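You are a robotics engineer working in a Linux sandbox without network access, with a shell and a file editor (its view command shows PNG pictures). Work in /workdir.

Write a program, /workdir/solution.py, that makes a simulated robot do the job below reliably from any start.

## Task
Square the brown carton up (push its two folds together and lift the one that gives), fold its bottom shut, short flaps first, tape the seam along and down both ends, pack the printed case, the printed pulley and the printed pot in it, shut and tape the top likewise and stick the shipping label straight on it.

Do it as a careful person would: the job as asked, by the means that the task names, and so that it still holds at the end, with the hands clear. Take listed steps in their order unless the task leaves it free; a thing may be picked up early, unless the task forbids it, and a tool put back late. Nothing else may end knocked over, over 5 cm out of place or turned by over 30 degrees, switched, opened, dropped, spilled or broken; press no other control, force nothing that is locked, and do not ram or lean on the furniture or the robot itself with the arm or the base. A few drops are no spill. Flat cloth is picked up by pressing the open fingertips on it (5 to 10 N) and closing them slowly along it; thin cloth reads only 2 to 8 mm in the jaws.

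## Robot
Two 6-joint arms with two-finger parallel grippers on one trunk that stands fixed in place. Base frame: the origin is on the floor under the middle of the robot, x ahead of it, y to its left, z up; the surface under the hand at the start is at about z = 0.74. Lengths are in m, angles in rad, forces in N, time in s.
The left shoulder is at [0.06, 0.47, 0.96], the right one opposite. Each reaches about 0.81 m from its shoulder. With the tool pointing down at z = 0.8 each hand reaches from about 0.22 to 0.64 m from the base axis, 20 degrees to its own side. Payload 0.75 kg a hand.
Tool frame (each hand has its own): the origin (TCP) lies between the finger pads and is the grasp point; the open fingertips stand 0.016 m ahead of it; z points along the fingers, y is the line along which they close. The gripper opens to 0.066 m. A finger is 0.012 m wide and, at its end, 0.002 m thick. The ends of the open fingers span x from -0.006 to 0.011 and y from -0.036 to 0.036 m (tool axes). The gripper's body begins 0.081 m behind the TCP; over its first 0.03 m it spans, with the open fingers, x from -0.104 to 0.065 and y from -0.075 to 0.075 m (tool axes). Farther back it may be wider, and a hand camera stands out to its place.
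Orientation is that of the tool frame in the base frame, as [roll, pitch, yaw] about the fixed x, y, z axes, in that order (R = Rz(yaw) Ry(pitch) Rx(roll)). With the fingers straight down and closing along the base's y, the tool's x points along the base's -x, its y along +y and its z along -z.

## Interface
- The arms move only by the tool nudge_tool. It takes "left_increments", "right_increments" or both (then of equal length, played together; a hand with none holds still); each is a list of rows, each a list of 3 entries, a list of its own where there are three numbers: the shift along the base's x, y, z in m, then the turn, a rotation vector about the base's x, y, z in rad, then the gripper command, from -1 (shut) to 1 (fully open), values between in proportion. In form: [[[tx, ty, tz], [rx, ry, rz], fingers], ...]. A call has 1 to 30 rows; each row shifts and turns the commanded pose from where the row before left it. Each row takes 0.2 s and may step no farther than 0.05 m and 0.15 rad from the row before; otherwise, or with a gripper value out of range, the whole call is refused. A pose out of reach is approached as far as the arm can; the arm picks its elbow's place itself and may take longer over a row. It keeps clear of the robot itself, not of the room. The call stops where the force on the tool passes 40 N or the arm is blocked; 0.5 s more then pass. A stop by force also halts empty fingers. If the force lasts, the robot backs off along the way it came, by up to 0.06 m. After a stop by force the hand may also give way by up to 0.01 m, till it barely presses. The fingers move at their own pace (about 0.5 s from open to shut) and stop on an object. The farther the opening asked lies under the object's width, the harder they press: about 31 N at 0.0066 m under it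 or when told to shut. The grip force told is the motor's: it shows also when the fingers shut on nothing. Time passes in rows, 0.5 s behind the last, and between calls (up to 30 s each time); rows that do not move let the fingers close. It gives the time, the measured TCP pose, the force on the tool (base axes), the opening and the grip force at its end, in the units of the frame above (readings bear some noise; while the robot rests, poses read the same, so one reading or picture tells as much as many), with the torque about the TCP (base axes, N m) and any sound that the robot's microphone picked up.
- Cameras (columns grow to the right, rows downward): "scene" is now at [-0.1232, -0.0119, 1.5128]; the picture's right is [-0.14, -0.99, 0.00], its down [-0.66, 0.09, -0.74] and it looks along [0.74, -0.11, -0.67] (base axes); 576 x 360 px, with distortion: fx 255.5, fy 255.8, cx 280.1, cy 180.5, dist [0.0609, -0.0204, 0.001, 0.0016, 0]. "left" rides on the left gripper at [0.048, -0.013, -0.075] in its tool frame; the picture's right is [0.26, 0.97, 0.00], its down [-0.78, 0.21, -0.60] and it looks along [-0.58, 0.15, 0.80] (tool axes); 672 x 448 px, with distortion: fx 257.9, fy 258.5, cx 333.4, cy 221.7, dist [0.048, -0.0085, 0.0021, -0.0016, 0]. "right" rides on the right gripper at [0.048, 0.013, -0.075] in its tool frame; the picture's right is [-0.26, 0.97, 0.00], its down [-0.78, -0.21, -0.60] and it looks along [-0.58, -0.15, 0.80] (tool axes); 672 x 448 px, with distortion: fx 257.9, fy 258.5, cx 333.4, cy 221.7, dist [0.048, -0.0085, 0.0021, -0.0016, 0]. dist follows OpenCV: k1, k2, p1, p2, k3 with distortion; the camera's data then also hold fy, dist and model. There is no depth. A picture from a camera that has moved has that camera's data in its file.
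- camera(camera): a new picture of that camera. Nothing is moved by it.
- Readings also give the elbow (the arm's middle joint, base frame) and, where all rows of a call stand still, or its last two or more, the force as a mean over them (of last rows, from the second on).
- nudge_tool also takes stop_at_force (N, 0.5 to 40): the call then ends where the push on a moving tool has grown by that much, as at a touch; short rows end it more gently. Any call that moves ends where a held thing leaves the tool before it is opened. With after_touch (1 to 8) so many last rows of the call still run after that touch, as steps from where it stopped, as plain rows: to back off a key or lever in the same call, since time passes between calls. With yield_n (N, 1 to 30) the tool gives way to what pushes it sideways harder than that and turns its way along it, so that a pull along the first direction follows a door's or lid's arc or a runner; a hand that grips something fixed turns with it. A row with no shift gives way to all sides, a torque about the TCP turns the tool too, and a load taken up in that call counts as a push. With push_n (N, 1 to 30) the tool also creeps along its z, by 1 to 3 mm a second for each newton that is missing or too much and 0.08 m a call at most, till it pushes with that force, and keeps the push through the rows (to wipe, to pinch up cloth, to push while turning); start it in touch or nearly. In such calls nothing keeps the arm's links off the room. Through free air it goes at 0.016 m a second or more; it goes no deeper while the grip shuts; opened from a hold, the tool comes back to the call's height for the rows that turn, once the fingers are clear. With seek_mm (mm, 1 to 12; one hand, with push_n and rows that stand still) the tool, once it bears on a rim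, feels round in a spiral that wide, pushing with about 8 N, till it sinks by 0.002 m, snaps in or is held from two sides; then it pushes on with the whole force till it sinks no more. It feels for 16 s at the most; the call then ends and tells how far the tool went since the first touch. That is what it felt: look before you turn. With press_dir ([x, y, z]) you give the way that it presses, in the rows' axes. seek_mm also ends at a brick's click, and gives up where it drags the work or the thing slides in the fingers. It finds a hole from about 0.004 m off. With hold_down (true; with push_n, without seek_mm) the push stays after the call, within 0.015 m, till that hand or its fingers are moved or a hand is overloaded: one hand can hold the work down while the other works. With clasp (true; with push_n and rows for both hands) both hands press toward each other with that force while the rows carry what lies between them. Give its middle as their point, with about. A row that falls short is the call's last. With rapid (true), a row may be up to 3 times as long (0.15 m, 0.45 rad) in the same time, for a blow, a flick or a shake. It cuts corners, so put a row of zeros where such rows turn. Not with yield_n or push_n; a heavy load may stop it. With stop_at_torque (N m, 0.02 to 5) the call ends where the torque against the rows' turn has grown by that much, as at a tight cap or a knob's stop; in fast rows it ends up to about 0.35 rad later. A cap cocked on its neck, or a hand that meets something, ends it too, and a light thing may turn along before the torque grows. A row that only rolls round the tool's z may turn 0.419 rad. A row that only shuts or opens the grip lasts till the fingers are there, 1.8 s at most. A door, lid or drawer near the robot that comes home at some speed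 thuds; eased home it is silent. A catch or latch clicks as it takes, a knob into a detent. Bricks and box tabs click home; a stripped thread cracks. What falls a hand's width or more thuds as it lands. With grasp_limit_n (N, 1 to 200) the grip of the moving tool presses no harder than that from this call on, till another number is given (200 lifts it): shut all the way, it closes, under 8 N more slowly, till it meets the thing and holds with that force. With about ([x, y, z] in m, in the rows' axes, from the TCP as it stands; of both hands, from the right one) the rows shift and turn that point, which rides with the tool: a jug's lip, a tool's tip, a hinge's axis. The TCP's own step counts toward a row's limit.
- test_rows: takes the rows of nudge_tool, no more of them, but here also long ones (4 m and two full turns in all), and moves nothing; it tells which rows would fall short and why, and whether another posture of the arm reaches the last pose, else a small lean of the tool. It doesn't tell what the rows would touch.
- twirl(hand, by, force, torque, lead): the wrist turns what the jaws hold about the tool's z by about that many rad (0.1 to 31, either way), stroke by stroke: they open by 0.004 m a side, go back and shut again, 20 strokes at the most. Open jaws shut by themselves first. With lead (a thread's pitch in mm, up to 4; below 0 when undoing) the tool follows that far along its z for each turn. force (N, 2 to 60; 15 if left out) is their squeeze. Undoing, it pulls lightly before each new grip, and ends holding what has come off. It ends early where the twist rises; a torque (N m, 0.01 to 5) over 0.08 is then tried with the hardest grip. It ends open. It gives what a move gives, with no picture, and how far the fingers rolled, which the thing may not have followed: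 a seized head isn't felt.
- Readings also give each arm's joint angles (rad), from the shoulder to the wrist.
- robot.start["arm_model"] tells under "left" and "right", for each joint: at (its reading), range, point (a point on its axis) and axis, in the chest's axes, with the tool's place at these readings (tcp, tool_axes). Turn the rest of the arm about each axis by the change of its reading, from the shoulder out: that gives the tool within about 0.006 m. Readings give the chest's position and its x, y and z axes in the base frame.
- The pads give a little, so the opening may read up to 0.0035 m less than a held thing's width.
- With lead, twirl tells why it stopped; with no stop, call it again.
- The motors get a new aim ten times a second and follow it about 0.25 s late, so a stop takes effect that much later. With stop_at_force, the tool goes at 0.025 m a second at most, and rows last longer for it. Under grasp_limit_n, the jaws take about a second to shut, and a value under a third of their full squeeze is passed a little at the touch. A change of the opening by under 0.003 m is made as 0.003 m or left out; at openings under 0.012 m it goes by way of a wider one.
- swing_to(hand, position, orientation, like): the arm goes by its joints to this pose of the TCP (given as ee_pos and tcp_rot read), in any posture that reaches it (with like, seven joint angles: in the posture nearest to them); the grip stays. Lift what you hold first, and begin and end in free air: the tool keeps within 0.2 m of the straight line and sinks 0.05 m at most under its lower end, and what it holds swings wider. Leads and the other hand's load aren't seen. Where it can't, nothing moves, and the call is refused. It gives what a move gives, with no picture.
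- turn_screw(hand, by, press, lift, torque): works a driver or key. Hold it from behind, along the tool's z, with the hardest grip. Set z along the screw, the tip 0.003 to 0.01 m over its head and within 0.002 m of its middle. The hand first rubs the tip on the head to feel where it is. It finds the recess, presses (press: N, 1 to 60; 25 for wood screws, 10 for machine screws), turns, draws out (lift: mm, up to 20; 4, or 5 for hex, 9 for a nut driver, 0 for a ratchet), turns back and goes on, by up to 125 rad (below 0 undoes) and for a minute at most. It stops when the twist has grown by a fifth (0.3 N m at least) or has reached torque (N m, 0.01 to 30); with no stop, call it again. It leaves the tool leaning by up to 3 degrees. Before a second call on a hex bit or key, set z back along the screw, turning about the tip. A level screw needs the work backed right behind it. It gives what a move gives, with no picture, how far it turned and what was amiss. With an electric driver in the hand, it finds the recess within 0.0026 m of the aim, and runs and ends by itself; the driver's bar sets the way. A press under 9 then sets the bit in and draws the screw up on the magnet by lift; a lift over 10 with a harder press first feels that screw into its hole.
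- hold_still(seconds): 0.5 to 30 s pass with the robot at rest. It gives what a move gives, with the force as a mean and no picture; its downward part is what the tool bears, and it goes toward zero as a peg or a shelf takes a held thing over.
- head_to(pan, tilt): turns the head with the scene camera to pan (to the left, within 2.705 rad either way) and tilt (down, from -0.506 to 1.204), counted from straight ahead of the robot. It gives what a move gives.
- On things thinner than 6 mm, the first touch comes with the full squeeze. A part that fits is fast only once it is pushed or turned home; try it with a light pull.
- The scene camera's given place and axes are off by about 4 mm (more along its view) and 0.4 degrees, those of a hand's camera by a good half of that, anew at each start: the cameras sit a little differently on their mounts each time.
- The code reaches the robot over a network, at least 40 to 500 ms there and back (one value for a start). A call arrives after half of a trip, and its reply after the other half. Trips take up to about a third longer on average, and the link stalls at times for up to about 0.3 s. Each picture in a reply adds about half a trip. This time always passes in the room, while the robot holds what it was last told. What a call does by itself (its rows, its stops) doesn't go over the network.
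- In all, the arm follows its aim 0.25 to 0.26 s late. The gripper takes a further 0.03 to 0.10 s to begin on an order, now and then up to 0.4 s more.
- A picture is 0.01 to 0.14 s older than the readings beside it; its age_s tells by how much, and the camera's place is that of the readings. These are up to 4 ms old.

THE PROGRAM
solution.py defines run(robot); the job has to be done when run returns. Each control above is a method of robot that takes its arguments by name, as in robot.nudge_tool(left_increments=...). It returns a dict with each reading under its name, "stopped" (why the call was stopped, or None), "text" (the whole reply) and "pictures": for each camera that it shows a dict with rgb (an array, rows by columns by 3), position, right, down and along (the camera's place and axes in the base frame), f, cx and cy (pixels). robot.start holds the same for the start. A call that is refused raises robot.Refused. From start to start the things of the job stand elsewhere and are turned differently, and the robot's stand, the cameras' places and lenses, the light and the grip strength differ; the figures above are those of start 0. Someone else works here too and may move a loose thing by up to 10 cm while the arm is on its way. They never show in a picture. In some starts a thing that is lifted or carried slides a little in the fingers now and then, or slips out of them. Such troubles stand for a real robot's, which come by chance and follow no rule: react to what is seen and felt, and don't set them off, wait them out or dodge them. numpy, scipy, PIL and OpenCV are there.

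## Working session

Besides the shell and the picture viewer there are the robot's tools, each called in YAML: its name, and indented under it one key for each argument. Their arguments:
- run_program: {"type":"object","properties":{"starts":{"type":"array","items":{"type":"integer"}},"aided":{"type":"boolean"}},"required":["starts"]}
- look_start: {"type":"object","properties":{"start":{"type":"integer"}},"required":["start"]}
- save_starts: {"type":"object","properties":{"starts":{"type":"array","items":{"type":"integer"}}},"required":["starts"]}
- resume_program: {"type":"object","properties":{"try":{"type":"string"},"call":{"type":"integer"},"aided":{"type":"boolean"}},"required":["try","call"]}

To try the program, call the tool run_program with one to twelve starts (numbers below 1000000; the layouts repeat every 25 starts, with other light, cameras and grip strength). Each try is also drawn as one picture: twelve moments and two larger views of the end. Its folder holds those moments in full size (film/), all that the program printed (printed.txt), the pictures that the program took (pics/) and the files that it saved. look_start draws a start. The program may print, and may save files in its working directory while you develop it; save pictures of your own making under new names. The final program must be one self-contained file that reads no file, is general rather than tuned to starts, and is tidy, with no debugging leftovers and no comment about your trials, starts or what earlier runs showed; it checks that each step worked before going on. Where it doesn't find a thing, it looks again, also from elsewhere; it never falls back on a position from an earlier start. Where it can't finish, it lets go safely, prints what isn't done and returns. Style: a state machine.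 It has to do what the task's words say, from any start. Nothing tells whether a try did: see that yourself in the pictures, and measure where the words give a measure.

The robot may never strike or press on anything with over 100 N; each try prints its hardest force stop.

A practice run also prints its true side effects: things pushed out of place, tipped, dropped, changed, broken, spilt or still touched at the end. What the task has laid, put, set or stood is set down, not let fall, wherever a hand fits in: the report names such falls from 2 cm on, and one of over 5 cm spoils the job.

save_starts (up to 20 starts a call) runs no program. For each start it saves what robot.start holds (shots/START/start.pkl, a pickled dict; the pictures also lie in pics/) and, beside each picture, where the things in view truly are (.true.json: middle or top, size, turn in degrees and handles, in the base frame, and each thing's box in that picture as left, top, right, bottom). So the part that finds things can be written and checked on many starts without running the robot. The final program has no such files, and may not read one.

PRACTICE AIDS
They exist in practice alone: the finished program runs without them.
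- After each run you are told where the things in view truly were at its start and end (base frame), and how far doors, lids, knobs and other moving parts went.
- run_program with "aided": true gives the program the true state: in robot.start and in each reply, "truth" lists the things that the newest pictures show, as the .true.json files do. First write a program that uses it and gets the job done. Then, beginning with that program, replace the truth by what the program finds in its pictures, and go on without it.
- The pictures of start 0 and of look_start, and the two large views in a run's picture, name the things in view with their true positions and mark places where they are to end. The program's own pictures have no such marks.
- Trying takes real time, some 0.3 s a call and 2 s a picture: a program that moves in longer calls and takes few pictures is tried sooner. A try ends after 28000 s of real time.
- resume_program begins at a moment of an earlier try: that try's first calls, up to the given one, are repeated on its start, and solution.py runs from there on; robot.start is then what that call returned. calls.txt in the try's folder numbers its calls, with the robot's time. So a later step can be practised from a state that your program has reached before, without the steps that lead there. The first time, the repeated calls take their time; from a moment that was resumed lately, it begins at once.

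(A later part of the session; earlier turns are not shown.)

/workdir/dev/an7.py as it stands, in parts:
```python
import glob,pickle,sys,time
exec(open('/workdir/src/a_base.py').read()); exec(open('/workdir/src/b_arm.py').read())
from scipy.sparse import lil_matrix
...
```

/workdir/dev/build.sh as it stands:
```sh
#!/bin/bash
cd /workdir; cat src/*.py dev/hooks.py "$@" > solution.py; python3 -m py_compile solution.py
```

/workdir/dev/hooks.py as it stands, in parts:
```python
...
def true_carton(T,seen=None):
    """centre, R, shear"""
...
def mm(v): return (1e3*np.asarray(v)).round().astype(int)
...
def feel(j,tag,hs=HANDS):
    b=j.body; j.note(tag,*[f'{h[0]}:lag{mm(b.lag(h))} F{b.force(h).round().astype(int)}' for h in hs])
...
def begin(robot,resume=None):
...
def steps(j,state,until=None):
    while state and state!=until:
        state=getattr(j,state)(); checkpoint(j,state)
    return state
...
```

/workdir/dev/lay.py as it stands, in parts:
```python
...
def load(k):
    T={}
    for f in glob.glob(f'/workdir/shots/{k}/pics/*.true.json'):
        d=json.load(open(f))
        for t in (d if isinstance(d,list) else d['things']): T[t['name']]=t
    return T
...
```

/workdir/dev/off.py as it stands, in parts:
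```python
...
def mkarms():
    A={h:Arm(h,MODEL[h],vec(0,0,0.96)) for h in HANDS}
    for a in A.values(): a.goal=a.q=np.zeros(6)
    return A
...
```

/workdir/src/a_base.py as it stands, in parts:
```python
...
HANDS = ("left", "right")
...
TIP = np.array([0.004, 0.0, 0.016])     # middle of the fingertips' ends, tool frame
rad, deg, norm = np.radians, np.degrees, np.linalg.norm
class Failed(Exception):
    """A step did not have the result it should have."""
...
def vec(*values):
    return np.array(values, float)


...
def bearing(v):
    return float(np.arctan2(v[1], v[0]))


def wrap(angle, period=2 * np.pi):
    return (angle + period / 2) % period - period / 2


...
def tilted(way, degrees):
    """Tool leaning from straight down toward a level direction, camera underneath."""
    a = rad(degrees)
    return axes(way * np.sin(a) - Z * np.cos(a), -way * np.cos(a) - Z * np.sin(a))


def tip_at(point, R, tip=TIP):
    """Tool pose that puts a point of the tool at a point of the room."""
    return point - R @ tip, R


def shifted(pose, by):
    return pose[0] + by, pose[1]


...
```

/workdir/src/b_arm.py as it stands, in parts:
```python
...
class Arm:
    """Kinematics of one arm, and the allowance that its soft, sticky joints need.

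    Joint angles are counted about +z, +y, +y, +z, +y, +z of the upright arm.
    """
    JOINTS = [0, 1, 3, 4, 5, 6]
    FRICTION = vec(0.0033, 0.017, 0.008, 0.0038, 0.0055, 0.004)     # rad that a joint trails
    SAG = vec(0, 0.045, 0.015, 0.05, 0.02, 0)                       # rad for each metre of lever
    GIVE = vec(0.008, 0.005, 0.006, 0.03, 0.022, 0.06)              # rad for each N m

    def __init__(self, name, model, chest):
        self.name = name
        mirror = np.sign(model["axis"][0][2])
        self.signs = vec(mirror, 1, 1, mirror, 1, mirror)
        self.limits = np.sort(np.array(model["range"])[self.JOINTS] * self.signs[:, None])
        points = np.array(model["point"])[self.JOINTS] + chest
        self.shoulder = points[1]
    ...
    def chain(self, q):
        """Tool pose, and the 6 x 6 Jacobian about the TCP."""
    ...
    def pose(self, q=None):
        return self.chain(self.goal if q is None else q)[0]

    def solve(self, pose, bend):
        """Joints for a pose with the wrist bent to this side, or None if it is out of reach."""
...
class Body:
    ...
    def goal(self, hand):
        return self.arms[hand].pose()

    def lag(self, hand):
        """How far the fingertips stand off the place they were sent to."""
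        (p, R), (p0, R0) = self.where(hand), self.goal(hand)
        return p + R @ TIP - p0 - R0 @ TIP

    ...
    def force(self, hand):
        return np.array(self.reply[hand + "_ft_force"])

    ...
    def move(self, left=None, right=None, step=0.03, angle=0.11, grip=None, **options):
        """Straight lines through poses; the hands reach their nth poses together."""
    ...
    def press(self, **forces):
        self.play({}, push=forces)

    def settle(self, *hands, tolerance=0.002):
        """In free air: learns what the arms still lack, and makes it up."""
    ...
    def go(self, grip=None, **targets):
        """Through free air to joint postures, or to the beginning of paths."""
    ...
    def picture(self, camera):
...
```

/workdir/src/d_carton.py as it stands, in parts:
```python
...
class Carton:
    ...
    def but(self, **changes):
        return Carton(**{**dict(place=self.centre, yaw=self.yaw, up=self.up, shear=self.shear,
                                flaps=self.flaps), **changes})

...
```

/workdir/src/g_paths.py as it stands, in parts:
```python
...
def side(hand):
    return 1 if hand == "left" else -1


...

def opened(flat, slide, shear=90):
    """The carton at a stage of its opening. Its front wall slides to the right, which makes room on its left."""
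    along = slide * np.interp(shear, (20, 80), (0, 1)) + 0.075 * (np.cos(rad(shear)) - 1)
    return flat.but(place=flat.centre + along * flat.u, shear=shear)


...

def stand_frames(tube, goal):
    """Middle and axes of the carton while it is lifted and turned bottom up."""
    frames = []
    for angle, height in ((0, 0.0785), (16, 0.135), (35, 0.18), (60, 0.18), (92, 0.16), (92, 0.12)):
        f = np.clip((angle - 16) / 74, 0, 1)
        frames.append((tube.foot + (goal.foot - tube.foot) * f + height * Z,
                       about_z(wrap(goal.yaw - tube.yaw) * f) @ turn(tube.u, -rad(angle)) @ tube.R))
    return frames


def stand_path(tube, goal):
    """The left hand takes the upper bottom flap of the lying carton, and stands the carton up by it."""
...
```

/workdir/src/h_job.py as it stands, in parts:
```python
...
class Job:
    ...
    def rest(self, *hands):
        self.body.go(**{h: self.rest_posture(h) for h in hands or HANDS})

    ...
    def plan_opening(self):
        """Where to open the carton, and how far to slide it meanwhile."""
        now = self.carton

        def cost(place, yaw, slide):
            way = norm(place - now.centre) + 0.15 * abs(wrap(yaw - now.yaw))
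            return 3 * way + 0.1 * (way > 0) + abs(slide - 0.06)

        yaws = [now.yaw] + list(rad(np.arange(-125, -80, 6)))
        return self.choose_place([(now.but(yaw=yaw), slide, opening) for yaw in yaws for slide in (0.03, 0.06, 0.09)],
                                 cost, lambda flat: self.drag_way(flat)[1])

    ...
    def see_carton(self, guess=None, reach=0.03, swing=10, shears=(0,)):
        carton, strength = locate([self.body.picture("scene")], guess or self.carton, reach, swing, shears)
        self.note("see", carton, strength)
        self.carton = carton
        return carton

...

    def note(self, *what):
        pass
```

```bash
cd /workdir; cat > /tmp/x.py <<'EOF'
def run(robot):
    j,st=begin(robot); b=j.body; steps(j,st,'open_up')
    flat=j.carton; u=flat.u
    def shear():
        t=true_carton(b.robot.T,b.robot.seen); return t[2] if t else -1
    def poses(sh,gap,lift,L,Rr):
        a=rad(sh); lf=flat.foot-0.185*u; rf=lf+(0.22+0.15*np.cos(a))*u+(0.007+0.15*np.sin(a))*Z
        l=tip_at(lf-gap*u+(lift-0.002+0.01*np.sin(rad(L)))*Z,tilted(u,L),vec(-0.001,0,0.016))
        if Rr[0]=='in': r=tip_at(rf+gap*u+lift*Z,tilted(u,Rr[1]),vec(0.0117,0,0.007))
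        else: r=tip_at(rf+gap*u+(lift-0.0135+0.01*np.sin(rad(Rr[1])))*Z,tilted(-u,Rr[1]),vec(-0.001,0,0.016))
        return dict(left=l,right=r)
    V=[(L,('in',0)) for L in (13,16,19,22,25)]+[(18,('in',8)),(18,('in',-8))]+[(L,('out',45)) for L in (15,18,22)]+[(18,('out',35)),(18,('out',5))]
    for L,Rr in V:
      try:
        b.go(grip=dict(left=1,right=1),**poses(2,0.02,0.04,L,Rr))
        t=true_carton(b.robot.T,b.robot.seen); flat=flat.but(place=t[0],yaw=bearing(t[1][:,0])) if t else flat; u=flat.u
        b.move(**poses(2,0.02,0.025,L,Rr)); b.settle(*HANDS)
        b.move(**poses(2,0.02,0,L,Rr),step=0.012); b.move(**poses(2,0,0,L,Rr),step=0.01,push=dict(left=5*u,right=-5*u))
        b.move(**poses(8,0,0,L,Rr),step=0.01); o=[]
        for F in (6,8,10,12,14,16):
            b.press(left=F*u,right=-F*u); b.picture('scene') if shear()<0 else 0
            if shear()>4.5 or max(norm(b.force(h)) for h in HANDS)>33: break
        print(L,Rr,f'F{F} s{shear():.0f} ({norm(b.force("left")):.0f},{norm(b.force("right")):.0f})',mm(b.lag('left')),mm(b.lag('right')),bool(t))
        b.move(**poses(2,0,0,L,Rr),step=0.01,push=dict(left=3*u,right=-3*u))
        b.move(**poses(2,0.02,0.003,L,Rr),push=dict(left=0*u,right=0*u)); b.move(**poses(2,0.02,0.04,L,Rr))
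      except Failed as e:
        print(L,Rr,str(e)[:60]); b.move(**{h:shifted(b.goal(h),0.04*Z-0.02*side(h)*u) for h in HANDS})
EOF
dev/build.sh /tmp/x.py
```

```text
(no output)
```

run_program:
  starts: [1,9,20]
  aided: true

```text
start 1: the program ran to its end; ended at 229 s after 169 calls; force stops 0; side effects: pc goods was pushed out of place; picture: runs/066_start1/film.png
truly, at the start (base frame, m): brown carton middle [0.452, -0.015, 0.742], turned -88.0 degrees; printed case middle [0.542, 0.395, 0.763], turned -153.0 degrees; brown carton inside top [0.407, -0.016, 0.818], turned -88.0 degrees; printed pulley middle [0.576, 0.306, 0.764], turned -159.0 degrees; printed pot middle [0.609, 0.218, 0.769], turned -159.0 degrees; shipping label middle [0.654, -0.294, 0.815], turned -97.0 degrees; brown carton back bottom flap middle [0.368, -0.168, 0.751], turned to 0.0 degrees (shut 90.0, open 0.0); brown carton back wall middle [0.457, -0.165, 0.751], turned to 178.0 degrees (shut 90.0, open 0.0); brown carton front bottom flap middle [0.363, -0.018, 0.742], turned to 0.0 degrees (shut 90.0, open 0.0); brown carton left bottom flap middle [0.366, 0.017, 0.748], turned to 0.0 degrees (shut 90.0, open 0.0); brown carton left wall middle [0.451, 0.02, 0.748], turned to 2.0 degrees (shut 90.0, open 0.0); parts board middle [0.576, 0.306, 0.744], turned -159.0 degrees; brown carton back top flap middle [0.546, -0.162, 0.751], turned to 0.0 degrees (shut 90.0, open 0.0); brown carton left top flap middle [0.535, 0.023, 0.748], turned to 0.0 degrees (shut 90.0, open 0.0); brown carton front top flap middle [0.541, -0.012, 0.742], turned to 0.0 degrees (shut 90.0, open 0.0)
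truly, at the end (base frame, m): brown carton middle [0.493, 0.205, 0.742], turned -130.0 degrees; printed case middle [0.549, 0.451, 0.763], turned -138.0 degrees; brown carton inside top [0.459, 0.234, 0.818], turned -130.0 degrees; printed pulley middle [0.606, 0.375, 0.764], turned -144.0 degrees; printed pot middle [0.661, 0.298, 0.769], turned -146.0 degrees; shipping label middle [0.654, -0.294, 0.815], turned -97.0 degrees; brown carton left wall middle [0.516, 0.232, 0.748], turned to 2.0 degrees (shut 90.0, open 0.0); brown carton left bottom flap middle [0.451, 0.287, 0.748], turned to -0.2 degrees (shut 90.0, open 0.0); brown carton left top flap middle [0.581, 0.178, 0.748], turned to -0.3 degrees (shut 90.0, open 0.0); parts board middle [0.606, 0.378, 0.744], turned -143.0 degrees; brown carton right wall middle [0.374, 0.063, 0.744], turned to 2.0 degrees (shut 90.0, open 0.0); brown carton front bottom flap middle [0.425, 0.262, 0.742], turned to 0.4 degrees (shut 90.0, open 0.0); brown carton front top flap middle [0.561, 0.148, 0.742], turned to 0.0 degrees (shut 90.0, open 0.0); brown carton right top flap middle [0.44, 0.009, 0.745], turned to 0.2 degrees (shut 90.0, open 0.0); brown carton back wall middle [0.397, 0.09, 0.751], turned to 178.0 degrees (shut 90.0, open 0.0); brown carton back top flap middle [0.465, 0.033, 0.751], turned to 0.1 degrees (shut 90.0, open 0.0)
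truly, parts that move: brown carton back bottom flap turns from 90 (shut) to 0 (open) degrees: 0 at the start, 0 to 0.2 on the way, 0.2 at the end; brown carton back wall turns from 90 (shut) to 0 (open) degrees: 178 at the start, 173.7 to 178 on the way, 178 at the end; brown carton front bottom flap turns from 90 (shut) to 0 (open) degrees: 0 at the start, 0 to 0.5 on the way, 0.4 at the end; brown carton left bottom flap turns from 90 (shut) to 0 (open) degrees: 0 at the start, -0.3 to 0 on the way, -0.2 at the end; brown carton left wall turns from 90 (shut) to 0 (open) degrees: 2 at the start, 2 to 6.3 on the way, 2 at the end; brown carton back top flap turns from 90 (shut) to 0 (open) degrees: 0 at the start, 0 to 0.1 on the way, 0.1 at the end; brown carton left top flap turns from 90 (shut) to 0 (open) degrees: 0 at the start, -0.3 to 0.4 on the way, -0.3 at the end; brown carton front top flap turns from 90 (shut) to 0 (open) degrees: 0 at the start, -0.1 to 0.4 on the way, 0 at the end
#29 survey [685, 371] 0.534 0.323 [-4 -2  0] 
== #29 t=43 place_flat
#29 goal C[452 -89]y-88s2 0.06 
== #29 t=43 open_up
13 ('in', 0) F16 s2 (29,28) [6 1 2] [ 7 -2  4] True
16 ('in', 0) F16 s2 (6,5) [ -9 -34  11] [-3 38  8] True
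19 ('in', 0) F16 s2 (3,8) [ -7 -36  14] [ 0 40  9] True
22 ('in', 0) F12 s6 (25,18) [8 3 1] [5 1 0] True
25 ('in', 0) F16 s2 (11,6) [-13 -40  10] [ 6 34 12] True
18 ('in', 8) the right arm cannot follow its path
18 ('in', -8) the right arm cannot follow its path
15 ('out', 45) F8 s5 (16,14) [1 4 2] [ 0  0 -5] True
18 ('out', 45) F6 s6 (18,11) [0 5 1] [-1  0 -1] True
22 ('out', 45) F16 s2 (6,6) [-23 -46  13] [ 8 19 21] True
18 ('out', 35) the right arm cannot reach there
18 ('out', 5) F16 s2 (10,9) [-17 -35  12] [14 16  8] True

start 9: the program ran to its end; ended at 289 s after 194 calls; force stops 1, the hardest at 40 N; side effects: none; picture: runs/066_start9/film.png
truly, at the start (base frame, m): brown carton middle [0.394, -0.103, 0.742], turned -89.0 degrees; printed case middle [0.413, 0.246, 0.763], turned -13.0 degrees; brown carton inside top [0.35, -0.104, 0.818], turned -89.0 degrees; printed pulley middle [0.444, 0.335, 0.764], turned -19.0 degrees; printed pot middle [0.474, 0.425, 0.769], turned -19.0 degrees; shipping label middle [0.663, -0.28, 0.815], turned -104.0 degrees; brown carton left bottom flap middle [0.309, -0.069, 0.748], turned to 0.0 degrees (shut 90.0, open 0.0); brown carton left wall middle [0.394, -0.068, 0.748], turned to 2.0 degrees (shut 90.0, open 0.0); brown carton front bottom flap middle [0.305, -0.104, 0.742], turned to 0.0 degrees (shut 90.0, open 0.0); parts board middle [0.444, 0.335, 0.744], turned -19.0 degrees; brown carton left top flap middle [0.479, -0.067, 0.748], turned to 0.0 degrees (shut 90.0, open 0.0); brown carton back bottom flap middle [0.307, -0.254, 0.751], turned to 0.0 degrees (shut 90.0, open 0.0); brown carton front top flap middle [0.483, -0.102, 0.742], turned to 0.0 degrees (shut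 90.0, open 0.0); brown carton back wall middle [0.396, -0.253, 0.751], turned to 178.0 degrees (shut 90.0, open 0.0); brown carton back top flap middle [0.485, -0.252, 0.751], turned to 0.0 degrees (shut 90.0, open 0.0)
truly, at the end (base frame, m): brown carton middle [0.446, -0.004, 0.742], turned -93.0 degrees; printed case middle [0.413, 0.246, 0.763], turned -13.0 degrees; brown carton inside top [0.401, -0.002, 0.818], turned -93.0 degrees; printed pulley middle [0.444, 0.335, 0.764], turned -19.0 degrees; printed pot middle [0.474, 0.425, 0.769], turned -19.0 degrees; shipping label middle [0.663, -0.28, 0.815], turned -104.0 degrees; brown carton left wall middle [0.448, 0.031, 0.748], turned to 2.0 degrees (shut 90.0, open 0.0); brown carton right wall middle [0.438, -0.189, 0.744], turned to 2.0 degrees (shut 90.0, open 0.0); brown carton right bottom flap middle [0.353, -0.185, 0.744], turned to 0.2 degrees (shut 90.0, open 0.0); brown carton left bottom flap middle [0.363, 0.035, 0.748], turned to -0.1 degrees (shut 90.0, open 0.0); brown carton left top flap middle [0.532, 0.027, 0.748], turned to -0.1 degrees (shut 90.0, open 0.0); brown carton back wall middle [0.439, -0.154, 0.751], turned to 178.0 degrees (shut 90.0, open 0.0); brown carton right top flap middle [0.522, -0.192, 0.745], turned to 0.2 degrees (shut 90.0, open 0.0); brown carton back bottom flap middle [0.35, -0.15, 0.751], turned to 0.1 degrees (shut 90.0, open 0.0); brown carton front bottom flap middle [0.357, 0.0, 0.742], turned to 0.3 degrees (shut 90.0, open 0.0); brown carton front top flap middle [0.535, -0.008, 0.742], turned to 0.3 degrees (shut 90.0, open 0.0)
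truly, parts that move: brown carton left bottom flap turns from 90 (shut) to 0 (open) degrees: 0 at the start, -0.1 to 0 on the way, -0.1 at the end; brown carton left wall turns from 90 (shut) to 0 (open) degrees: 2 at the start, 2 to 8.2 on the way, 2 at the end; brown carton front bottom flap turns from 90 (shut) to 0 (open) degrees: 0 at the start, 0 to 0.3 on the way, 0.3 at the end; brown carton left top flap turns from 90 (shut) to 0 (open) degrees: 0 at the start, -0.1 to 0 on the way, -0.1 at the end; brown carton back bottom flap turns from 90 (shut) to 0 (open) degrees: 0 at the start, 0 to 0.1 on the way, 0.1 at the end; brown carton front top flap turns from 90 (shut) to 0 (open) degrees: 0 at the start, 0 to 0.5 on the way, 0.3 at the end; brown carton back wall turns from 90 (shut) to 0 (open) degrees: 178 at the start, 171.8 to 178 on the way, 178 at the end; brown carton back top flap turns from 90 (shut) to 0 (open) degrees: 0 at the start, 0 to 0.1 on the way, 0.1 at the end
#29 survey [586, 674] 0.508 0.31 [2 2 0] 
== #29 t=47 place_flat
#29 goal C[ 397 -176]y-89s2 0.06 
== #29 t=47 open_up
13 ('in', 0) F10 s8 (28,20) [ 4 -2  2] [ 4 -1  2] True
16 ('in', 0) F10 s2 (35,21) [ 3 -2  2] [ 0 -3  2] True
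19 ('in', 0) F16 s2 (11,4) [-16 -36  18] [ 0 24  6] True
22 ('in', 0) F10 s3 (37,18) [ 0 -1  2] [ 4 -1  1] True
25 ('in', 0) F10 s8 (27,20) [ 3 -2  3] [ 2 -1  1] True
18 ('in', 8) F10 s2 (37,18) [3 0 2] [ 3 -1  0] True
18 ('in', -8) an arm was stopped: stopped in row 4 (left hand): the force 
15 ('out', 45) F16 s2 (13,6) [-17 -42  17] [-10  23   8] True
18 ('out', 45) F16 s2 (5,8) [-12 -35  17] [-11  24   7] True
22 ('out', 45) F16 s2 (4,7) [-12 -32  15] [-11  24   9] True
18 ('out', 35) F6 s6 (23,15) [2 0 2] [ 0 -3  0] True
18 ('out', 5) F10 s7 (31,21) [5 2 1] [ 3 -2  1] True

start 20: the program ran to its end; ended at 280 s after 197 calls; force stops 0; side effects: pc goods was pushed out of place; picture: runs/066_start20/film.png
truly, at the start (base frame, m): brown carton middle [0.434, -0.011, 0.742], turned -108.0 degrees; printed case middle [0.376, 0.247, 0.763], turned -36.0 degrees; brown carton inside top [0.392, 0.003, 0.818], turned -108.0 degrees; printed pulley middle [0.439, 0.317, 0.764], turned -42.0 degrees; printed pot middle [0.502, 0.388, 0.769], turned -42.0 degrees; shipping label middle [0.613, -0.273, 0.815], turned -68.0 degrees; red tape gun middle [0.444, -0.451, 0.769], turned 0.0 degrees; parts board middle [0.439, 0.317, 0.744], turned -42.0 degrees; brown carton left bottom flap middle [0.364, 0.049, 0.748], turned to 0.0 degrees (shut 90.0, open 0.0); brown carton front bottom flap middle [0.35, 0.016, 0.742], turned to 0.0 degrees (shut 90.0, open 0.0); brown carton left wall middle [0.445, 0.022, 0.748], turned to 2.0 degrees (shut 90.0, open 0.0); brown carton left top flap middle [0.526, -0.004, 0.748], turned to 0.0 degrees (shut 90.0, open 0.0); brown carton front top flap middle [0.519, -0.038, 0.742], turned to 0.0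 degrees (shut 90.0, open 0.0); brown carton back bottom flap middle [0.304, -0.126, 0.751], turned to 0.0 degrees (shut 90.0, open 0.0)
truly, at the end (base frame, m): brown carton middle [0.506, 0.049, 0.742], turned -81.0 degrees; printed case middle [0.366, 0.312, 0.763], turned -43.0 degrees; brown carton inside top [0.462, 0.042, 0.818], turned -81.0 degrees; printed pulley middle [0.439, 0.372, 0.764], turned -50.0 degrees; printed pot middle [0.513, 0.432, 0.769], turned -51.0 degrees; shipping label middle [0.652, -0.34, 0.815], turned -43.0 degrees; brown carton right wall middle [0.535, -0.134, 0.744], turned to 2.0 degrees (shut 90.0, open 0.0); brown carton left wall middle [0.501, 0.084, 0.748], turned to 2.0 degrees (shut 90.0, open 0.0); brown carton right bottom flap middle [0.451, -0.147, 0.744], turned to 0.2 degrees (shut 90.0, open 0.0); brown carton left bottom flap middle [0.417, 0.07, 0.748], turned to 0.1 degrees (shut 90.0, open 0.0); brown carton back wall middle [0.53, -0.099, 0.751], turned to 178.0 degrees (shut 90.0, open 0.0); brown carton right top flap middle [0.619, -0.121, 0.744], turned to 0.1 degrees (shut 90.0, open 0.0); brown carton left top flap middle [0.585, 0.097, 0.748], turned to 0.0 degrees (shut 90.0, open 0.0); label feeder middle [0.67, -0.321, 0.777], turned -43.0 degrees; brown carton back bottom flap middle [0.442, -0.113, 0.751], turned to 0.1 degrees (shut 90.0, open 0.0); brown carton front bottom flap middle [0.419, 0.035, 0.742], turned to 0.4 degrees (shut 90.0, open 0.0)
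truly, parts that move: brown carton left bottom flap turns from 90 (shut) to 0 (open) degrees: 0 at the start, -0.3 to 0.3 on the way, 0.1 at the end; brown carton front bottom flap turns from 90 (shut) to 0 (open) degrees: 0 at the start, 0 to 0.4 on the way, 0.4 at the end; brown carton left wall turns from 90 (shut) to 0 (open) degrees: 2 at the start, 2 to 7.1 on the way, 2 at the end; brown carton left top flap turns from 90 (shut) to 0 (open) degrees: 0 at the start, 0 to 0 on the way, 0 at the end; brown carton front top flap turns from 90 (shut) to 0 (open) degrees: 0 at the start, 0 to 0.3 on the way, 0.3 at the end; brown carton back bottom flap turns from 90 (shut) to 0 (open) degrees: 0 at the start, 0 to 0.1 on the way, 0.1 at the end; brown carton back top flap turns from 90 (shut) to 0 (open) degrees: 0 at the start, -1.1 to 0.2 on the way, -1.1 at the end; brown carton back wall turns from 90 (shut) to 0 (open) degrees: 178 at the start, 172.9 to 178 on the way, 178 at the end
#29 survey [984, 696] 0.458 0.343 [10 -4  0] 
== #29 t=44 place_flat
#29 goal C[418 -87]y-108s2 0.06 
== #29 t=44 open_up
13 ('in', 0) F14 s2 (38,29) [4 2 1] [ 6  1 -1] True
16 ('in', 0) F12 s7 (27,26) [3 0 1] [5 0 0] True
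19 ('in', 0) F16 s2 (3,6) [-25 -45  13] [11 27 13] True
22 ('in', 0) F10 s7 (27,18) [3 0 1] [ 2  0 -2] True
25 ('in', 0) F16 s2 (8,5) [-24 -42  11] [13 27 10] True
18 ('in', 8) F16 s2 (7,8) [-20 -42  14] [ 7 28  9] True
18 ('in', -8) F16 s2 (12,12) [ -3 -31  13] [ 0 23  4] True
15 ('out', 45) F16 s2 (7,5) [ -1 -30   9] [-27  37   6] True
18 ('out', 45) an arm was stopped: stopped in row 1 (right hand): the arm w
22 ('out', 45) F8 s5 (22,14) [3 2 1] [-3 -2 -5] True
18 ('out', 35) F16 s2 (10,6) [ -1 -34  12] [-22  39  11] True
18 ('out', 5) F12 s6 (38,26) [5 1 1] [ 5 -4 -1] True
```

View /workdir/runs/066_start9/film.png

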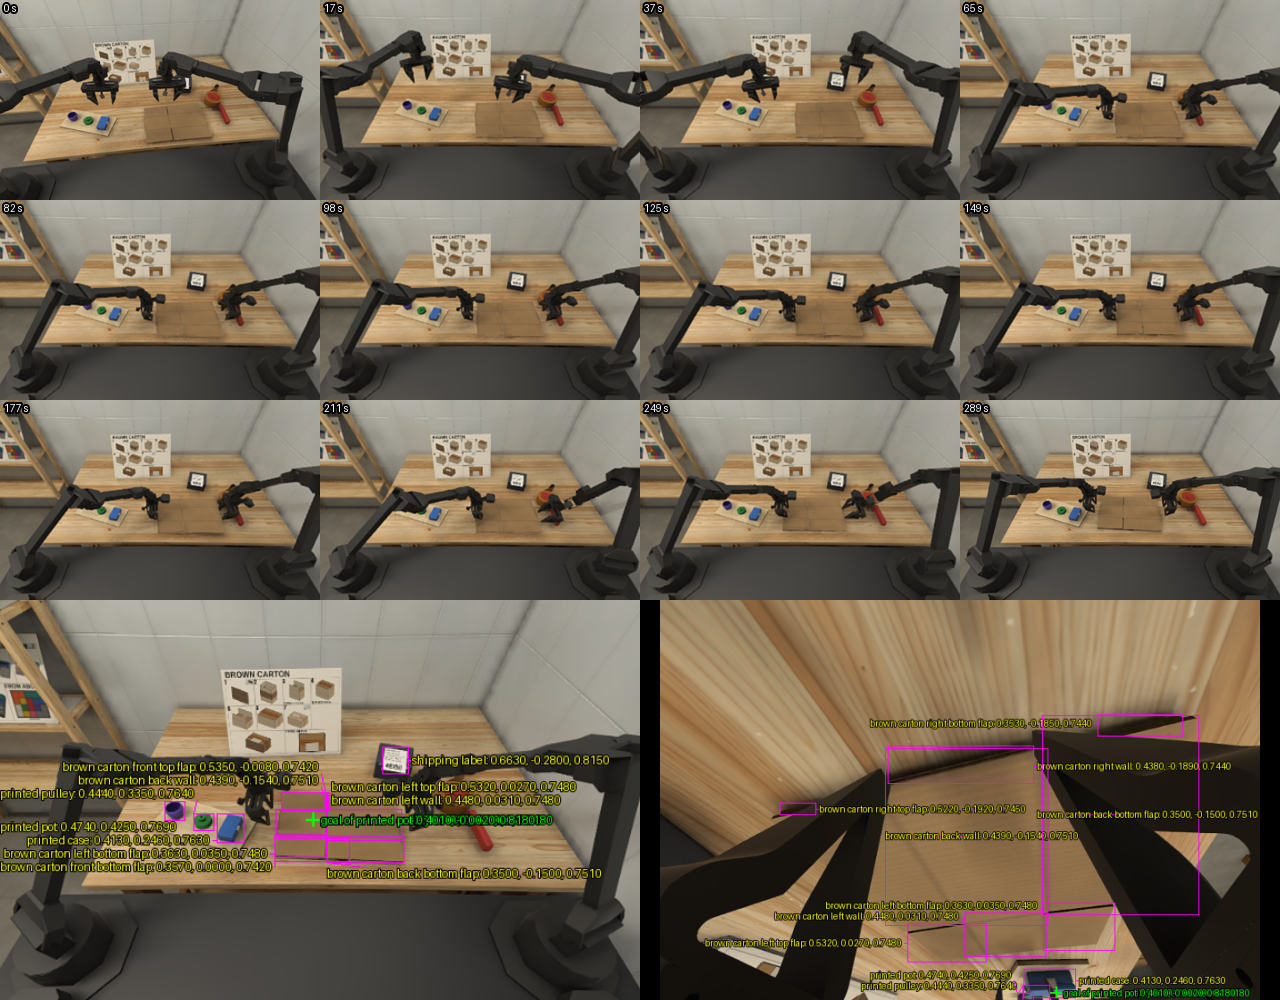

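```bash
cd /workdir; ls runs/066_start9/pics | wc -l; ls runs/066_start9/pics | sed -n '30,60p' | tr '\n' ' '; sed -n '28,75p' runs/066_start9/calls.txt | tr '\n' ';'
```

```text
40
026_right.png 029_left.json 029_left.png 030_right.json 030_right.png 033_left.json 033_left.png 034_right.json 034_right.png 036_scene.json 036_scene.png 28 47.4 s nudge_tool;29 47.6 s camera;30 64.8 s nudge_tool;31 65.8 s nudge_tool;32 66.8 s nudge_tool;33 67.8 s nudge_tool;34 69.1 s nudge_tool;35 70.5 s nudge_tool;36 71.7 s nudge_tool;37 73.3 s nudge_tool;38 74.9 s nudge_tool;39 76.5 s nudge_tool;40 77.7 s nudge_tool;41 78.7 s nudge_tool;42 79.9 s nudge_tool;43 81.1 s nudge_tool;44 82.1 s nudge_tool;45 83.0 s nudge_tool;46 84.4 s nudge_tool;47 85.9 s nudge_tool;48 87.1 s nudge_tool;49 88.7 s nudge_tool;50 90.2 s nudge_tool;51 91.8 s nudge_tool;52 93.0 s nudge_tool;53 93.9 s nudge_tool;54 95.1 s nudge_tool;55 96.3 s nudge_tool;56 97.3 s nudge_tool;57 98.3 s nudge_tool;58 99.3 s nudge_tool;59 100.3 s nudge_tool;60 101.7 s nudge_tool;61 103.1 s nudge_tool;62 104.3 s nudge_tool;63 105.9 s nudge_tool;64 107.5 s nudge_tool;65 109.1 s nudge_tool;66 110.8 s nudge_tool;67 112.4 s nudge_tool;68 114.0 s nudge_tool;69 115.2 s nudge_tool;70 116.3 s nudge_tool;71 117.5 s nudge_tool;72 118.9 s nudge_tool;73 119.9 s nudge_tool;74 120.9 s nudge_tool;75 121.8 s nudge_tool;
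```

```bash
cd /workdir; cat > /tmp/k3.py <<'EOF'
exec(open('/workdir/dev/off.py').read())
arms=mkarms()
for run in sys.argv[1:]:
  D={h:[] for h in HANDS}
  with open(f'runs/{run}/log.pkl','rb') as f:
    while True:
        try: h,sent,q,F,M,way=pickle.load(f)
        except EOFError: break
        a=arms[h]; qc=a.solve(sent,np.sign(q[4]))
        if qc is None or abs(wrap(qc-q)).max()>0.2: continue
        J=a.chain(q)[1]; D[h].append((wrap(qc-q),J,np.r_[F,M],way))
  for h in HANDS:
    dq,J,W,way=map(np.array,zip(*D[h][20:]))
    def model(x):
        tau=x[:6]*dq-x[6:12]*J[:,2]
        S=np.r_[1,1,1,[np.exp(x[12])]*3]
        A=J.transpose(0,2,1)*S
        w=np.einsum('nij,nj->ni',np.linalg.solve(A.transpose(0,2,1)@A+np.exp(x[13])*np.eye(6),A.transpose(0,2,1)),tau)*S
        return -w
    r=optimize.least_squares(lambda x:((model(x)-W)*np.r_[1,1,1,10,10,10]).ravel(),np.r_[120,200,200,40,40,10,0,9,3,2,1,0,-3,-8.],loss='soft_l1')
    print(run,h,len(dq),r.x,np.std(model(r.x)-W,0))
EOF
OMP_NUM_THREADS=1 python3 /tmp/k3.py 066_start1 066_start9 066_start20
```

```text
066_start1 left 131 [  154.89   114.62   362.33   150.55   256.56    83.2    195.54     5.91    -3.92    10.87    57.69 -1262.93    -3.31    -4.25] [4.71 2.19 2.1  0.12 0.24 0.1 ]
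066_start1 right 129 [   37.3  -2430.07  -750.98  2882.38 11095.56  4812.97     0.   -1298.44  1992.26  1533.75   261.92    -0.      21.14    48.81] [5.17 8.08 6.33 0.18 0.21 0.09]
066_start9 left 155 [  129.25    69.99   305.82   147.61   203.78  -907.94 -1257.75    -3.53    19.88   -96.23  -167.91     0.    -134.82  -228.02] [4.16 3.9  2.48 0.19 0.21 0.11]
066_start9 right 154 [ 103.54   76.52   43.65  107.37  -29.5   140.25    0.     13.43  -13.06 -104.57  -11.63    0.     48.33  122.92] [5.92 6.67 6.42 0.15 0.2  0.11]
066_start20 left 158 [ 118.45   66.29  348.27  271.63  330.84  319.68  308.22    1.5    -3.72   31.48   66.63    0.    -81.11 -108.66] [4.88 2.79 2.52 0.13 0.18 0.12]
066_start20 right 157 [105.35  96.87 263.7  283.03 135.17 103.74 -19.54   3.45   6.01  -6.24  -8.6    0.   -37.08 -38.82] [4.34 2.32 2.96 0.19 0.31 0.19]
```

```bash
cd /workdir; python3 - <<'EOF'
s=open('src/b_arm.py').read()
s=s.replace("vec(0.008, 0.005, 0.006, 0.03, 0.022, 0.06)  ","vec(0.008, 0.004, 0.0045, 0.024, 0.014, 0.06)")
open('src/b_arm.py','w').write(s)
s=open('src/g_paths.py').read()
a=s.index("def opened("); b=s.index("def stand_frames")
s=s[:a]+'''def opened(carton, slide, shear=90):
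    """The lying carton at a stage of its opening. It slides to the right, which makes room on its left."""
    along = [slide * np.interp(s, (20, 80), (0, 1)) + 0.075 * np.cos(rad(s)) for s in (carton.shear, shear)]
    return carton.but(place=carton.centre + (along[1] - along[0]) * carton.u, shear=shear)


def fold_poses(carton, slide, shear, gap=0.0, lift=0.0):
    """Open fingers at the two folds of the opening carton, so far off them and over them.

    The flat carton gives only if it is pushed at the height of its creases. Later the right fingers'
    sides bear on their fold from above, so that they can go on alone once the walls stand upright.
    """
    u, a = carton.u, rad(shear)
    left_fold = opened(carton, slide, shear).foot - (0.11 + 0.075 * np.cos(a)) * u
    right_fold = left_fold + (0.22 + 0.15 * np.cos(a) + 0.002 * np.sin(a)) * u + (0.001 + 0.155 * np.sin(a)) * Z
    lean = np.interp(shear, (45, 85), (20, 44))
    depth = np.interp(shear, (25, 45, 70, 135), (0, 0.008, 0.02, 0.04))
    return {"left": tip_at(left_fold - gap * u + (lift - 0.002 + 0.01 * np.sin(rad(lean))) * Z,
                           tilted(u, lean), vec(-0.001, 0, 0.016)),
            "right": tip_at(right_fold + gap * u + lift * Z, tilted(-u, np.interp(shear, (20, 45, 85), (35, 8, -15))),
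                            vec(-0.001 - 0.21 * depth, 0, 0.016 - depth))}


def opening(carton, slide):
    """The shapes that the carton takes, and the paths of the hands, until it can be stood up."""
    shears = [carton.shear] + [s for s in (20, 45, 65, 85, 110, 135) if s > carton.shear]
    stages = [(carton.shear, 0.02, 0.09), (carton.shear, 0.02)] + [(s,) for s in shears]
    poses = [fold_poses(carton, slide, *stage) for stage in stages]
    tube = opened(carton, slide)
    return ([opened(carton, slide, shear) for shear in shears],
            [("left", [pose["left"] for pose in poses[:-2]]), ("right", [pose["right"] for pose in poses]),
             ("left", stand_path(tube, tube)[:4])])


'''+s[b:]
open('src/g_paths.py','w').write(s)
s=open('src/h_job.py').read()
s=s.replace("for slide in (0.03, 0.06, 0.09)]","for slide in (0.07, 0.1, 0.13)]").replace("abs(slide - 0.06)","abs(slide - 0.1)")
s=s.replace('''    def note(self, *what):''','''    def open_up(self):
        """Pushes the folds together, lifts the right one, and goes well past square, for the card springs back."""
        body, carton, u = self.body, self.carton, self.carton.u

        def poses(*stages):
            return {h: [fold_poses(carton, self.slide, *stage)[h] for stage in stages] for h in HANDS}

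        def squeeze(force, down=0.0):
            return dict(left=min(force, 4 + force / 3) * u, right=-force * u - down * Z)

        def span():
            (p, R), (q, S) = map(body.where, HANDS)
            return norm(p + R @ TIP - q - S @ TIP)

        body.go(grip=dict(left=1, right=1), **dict(opening(carton, self.slide)[1][:2]))
        body.move(**poses((carton.shear, 0.02, 0.025)))
        body.settle(*HANDS)
        body.move(**poses((carton.shear, 0.02), (carton.shear, -0.002)), step=0.011)
        feel(self, "in")
        if carton.shear < 15:
            for force in (10, 13, 16):
                body.press(**squeeze(force))
                flat = span()
                feel(self, "press")
                body.move(**poses((10,), (20,), (30,)), step=0.008, push=squeeze(force - 3))
                feel(self, flat - span())
                if flat - span() > 0.006:
                    break
                body.move(**poses((5,)), step=0.015)
            else:
                raise Failed("the carton does not give")
        for shear, force, down in ((45, 7, 2), (65, 6, 3), (85, 5, 7)):
            if shear > carton.shear:
                body.move(**poses((shear,)), step=0.01, push=squeeze(force, down))
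                feel(self, shear)
        body.move(left=poses((85, 0.03, 0.015), (85, 0.1, 0.1))["left"], push=dict(left=0 * u))
        feel(self, "away")
        for shear in (100, 115, 135):
            body.move(right=poses((shear,))["right"], step=0.012, push=dict(right=-4 * u - 8 * Z))
            feel(self, shear)
        body.move(right=poses((120,), (105,), (90,), (80, 0.01), (80, 0.03, 0.1))["right"], step=0.015,
                  push=dict(right=0 * u))
        self.rest()
        self.see_carton(opened(carton, self.slide, 85), 0.05, 12, (-20, -10, 0, 10))
        return "stand_up"

    def note(self, *what):''')
open('src/h_job.py','w').write(s)
EOF
cat > /tmp/x.py <<'EOF'
def run(robot):
    j,st=begin(robot); b=j.body; steps(j,st,'stand_up')
EOF
dev/build.sh /tmp/x.py; cat /tmp/t8.py
```

```text
exec(open('/workdir/dev/off.py').read())
for k in map(int,sys.argv[1:] or range(25)):
    j=layout_job(k); t=time.time(); r=j.plan_opening()
    if not r: print(k,'none',time.time()-t); continue
    e,f,s=r; print(k,round(time.time()-t,1),round(e,2),j.carton.centre[:2],round(deg(j.carton.yaw)),'->',mm(f.centre-j.carton.centre)[:2].round(),round(deg(f.yaw)),s)
```

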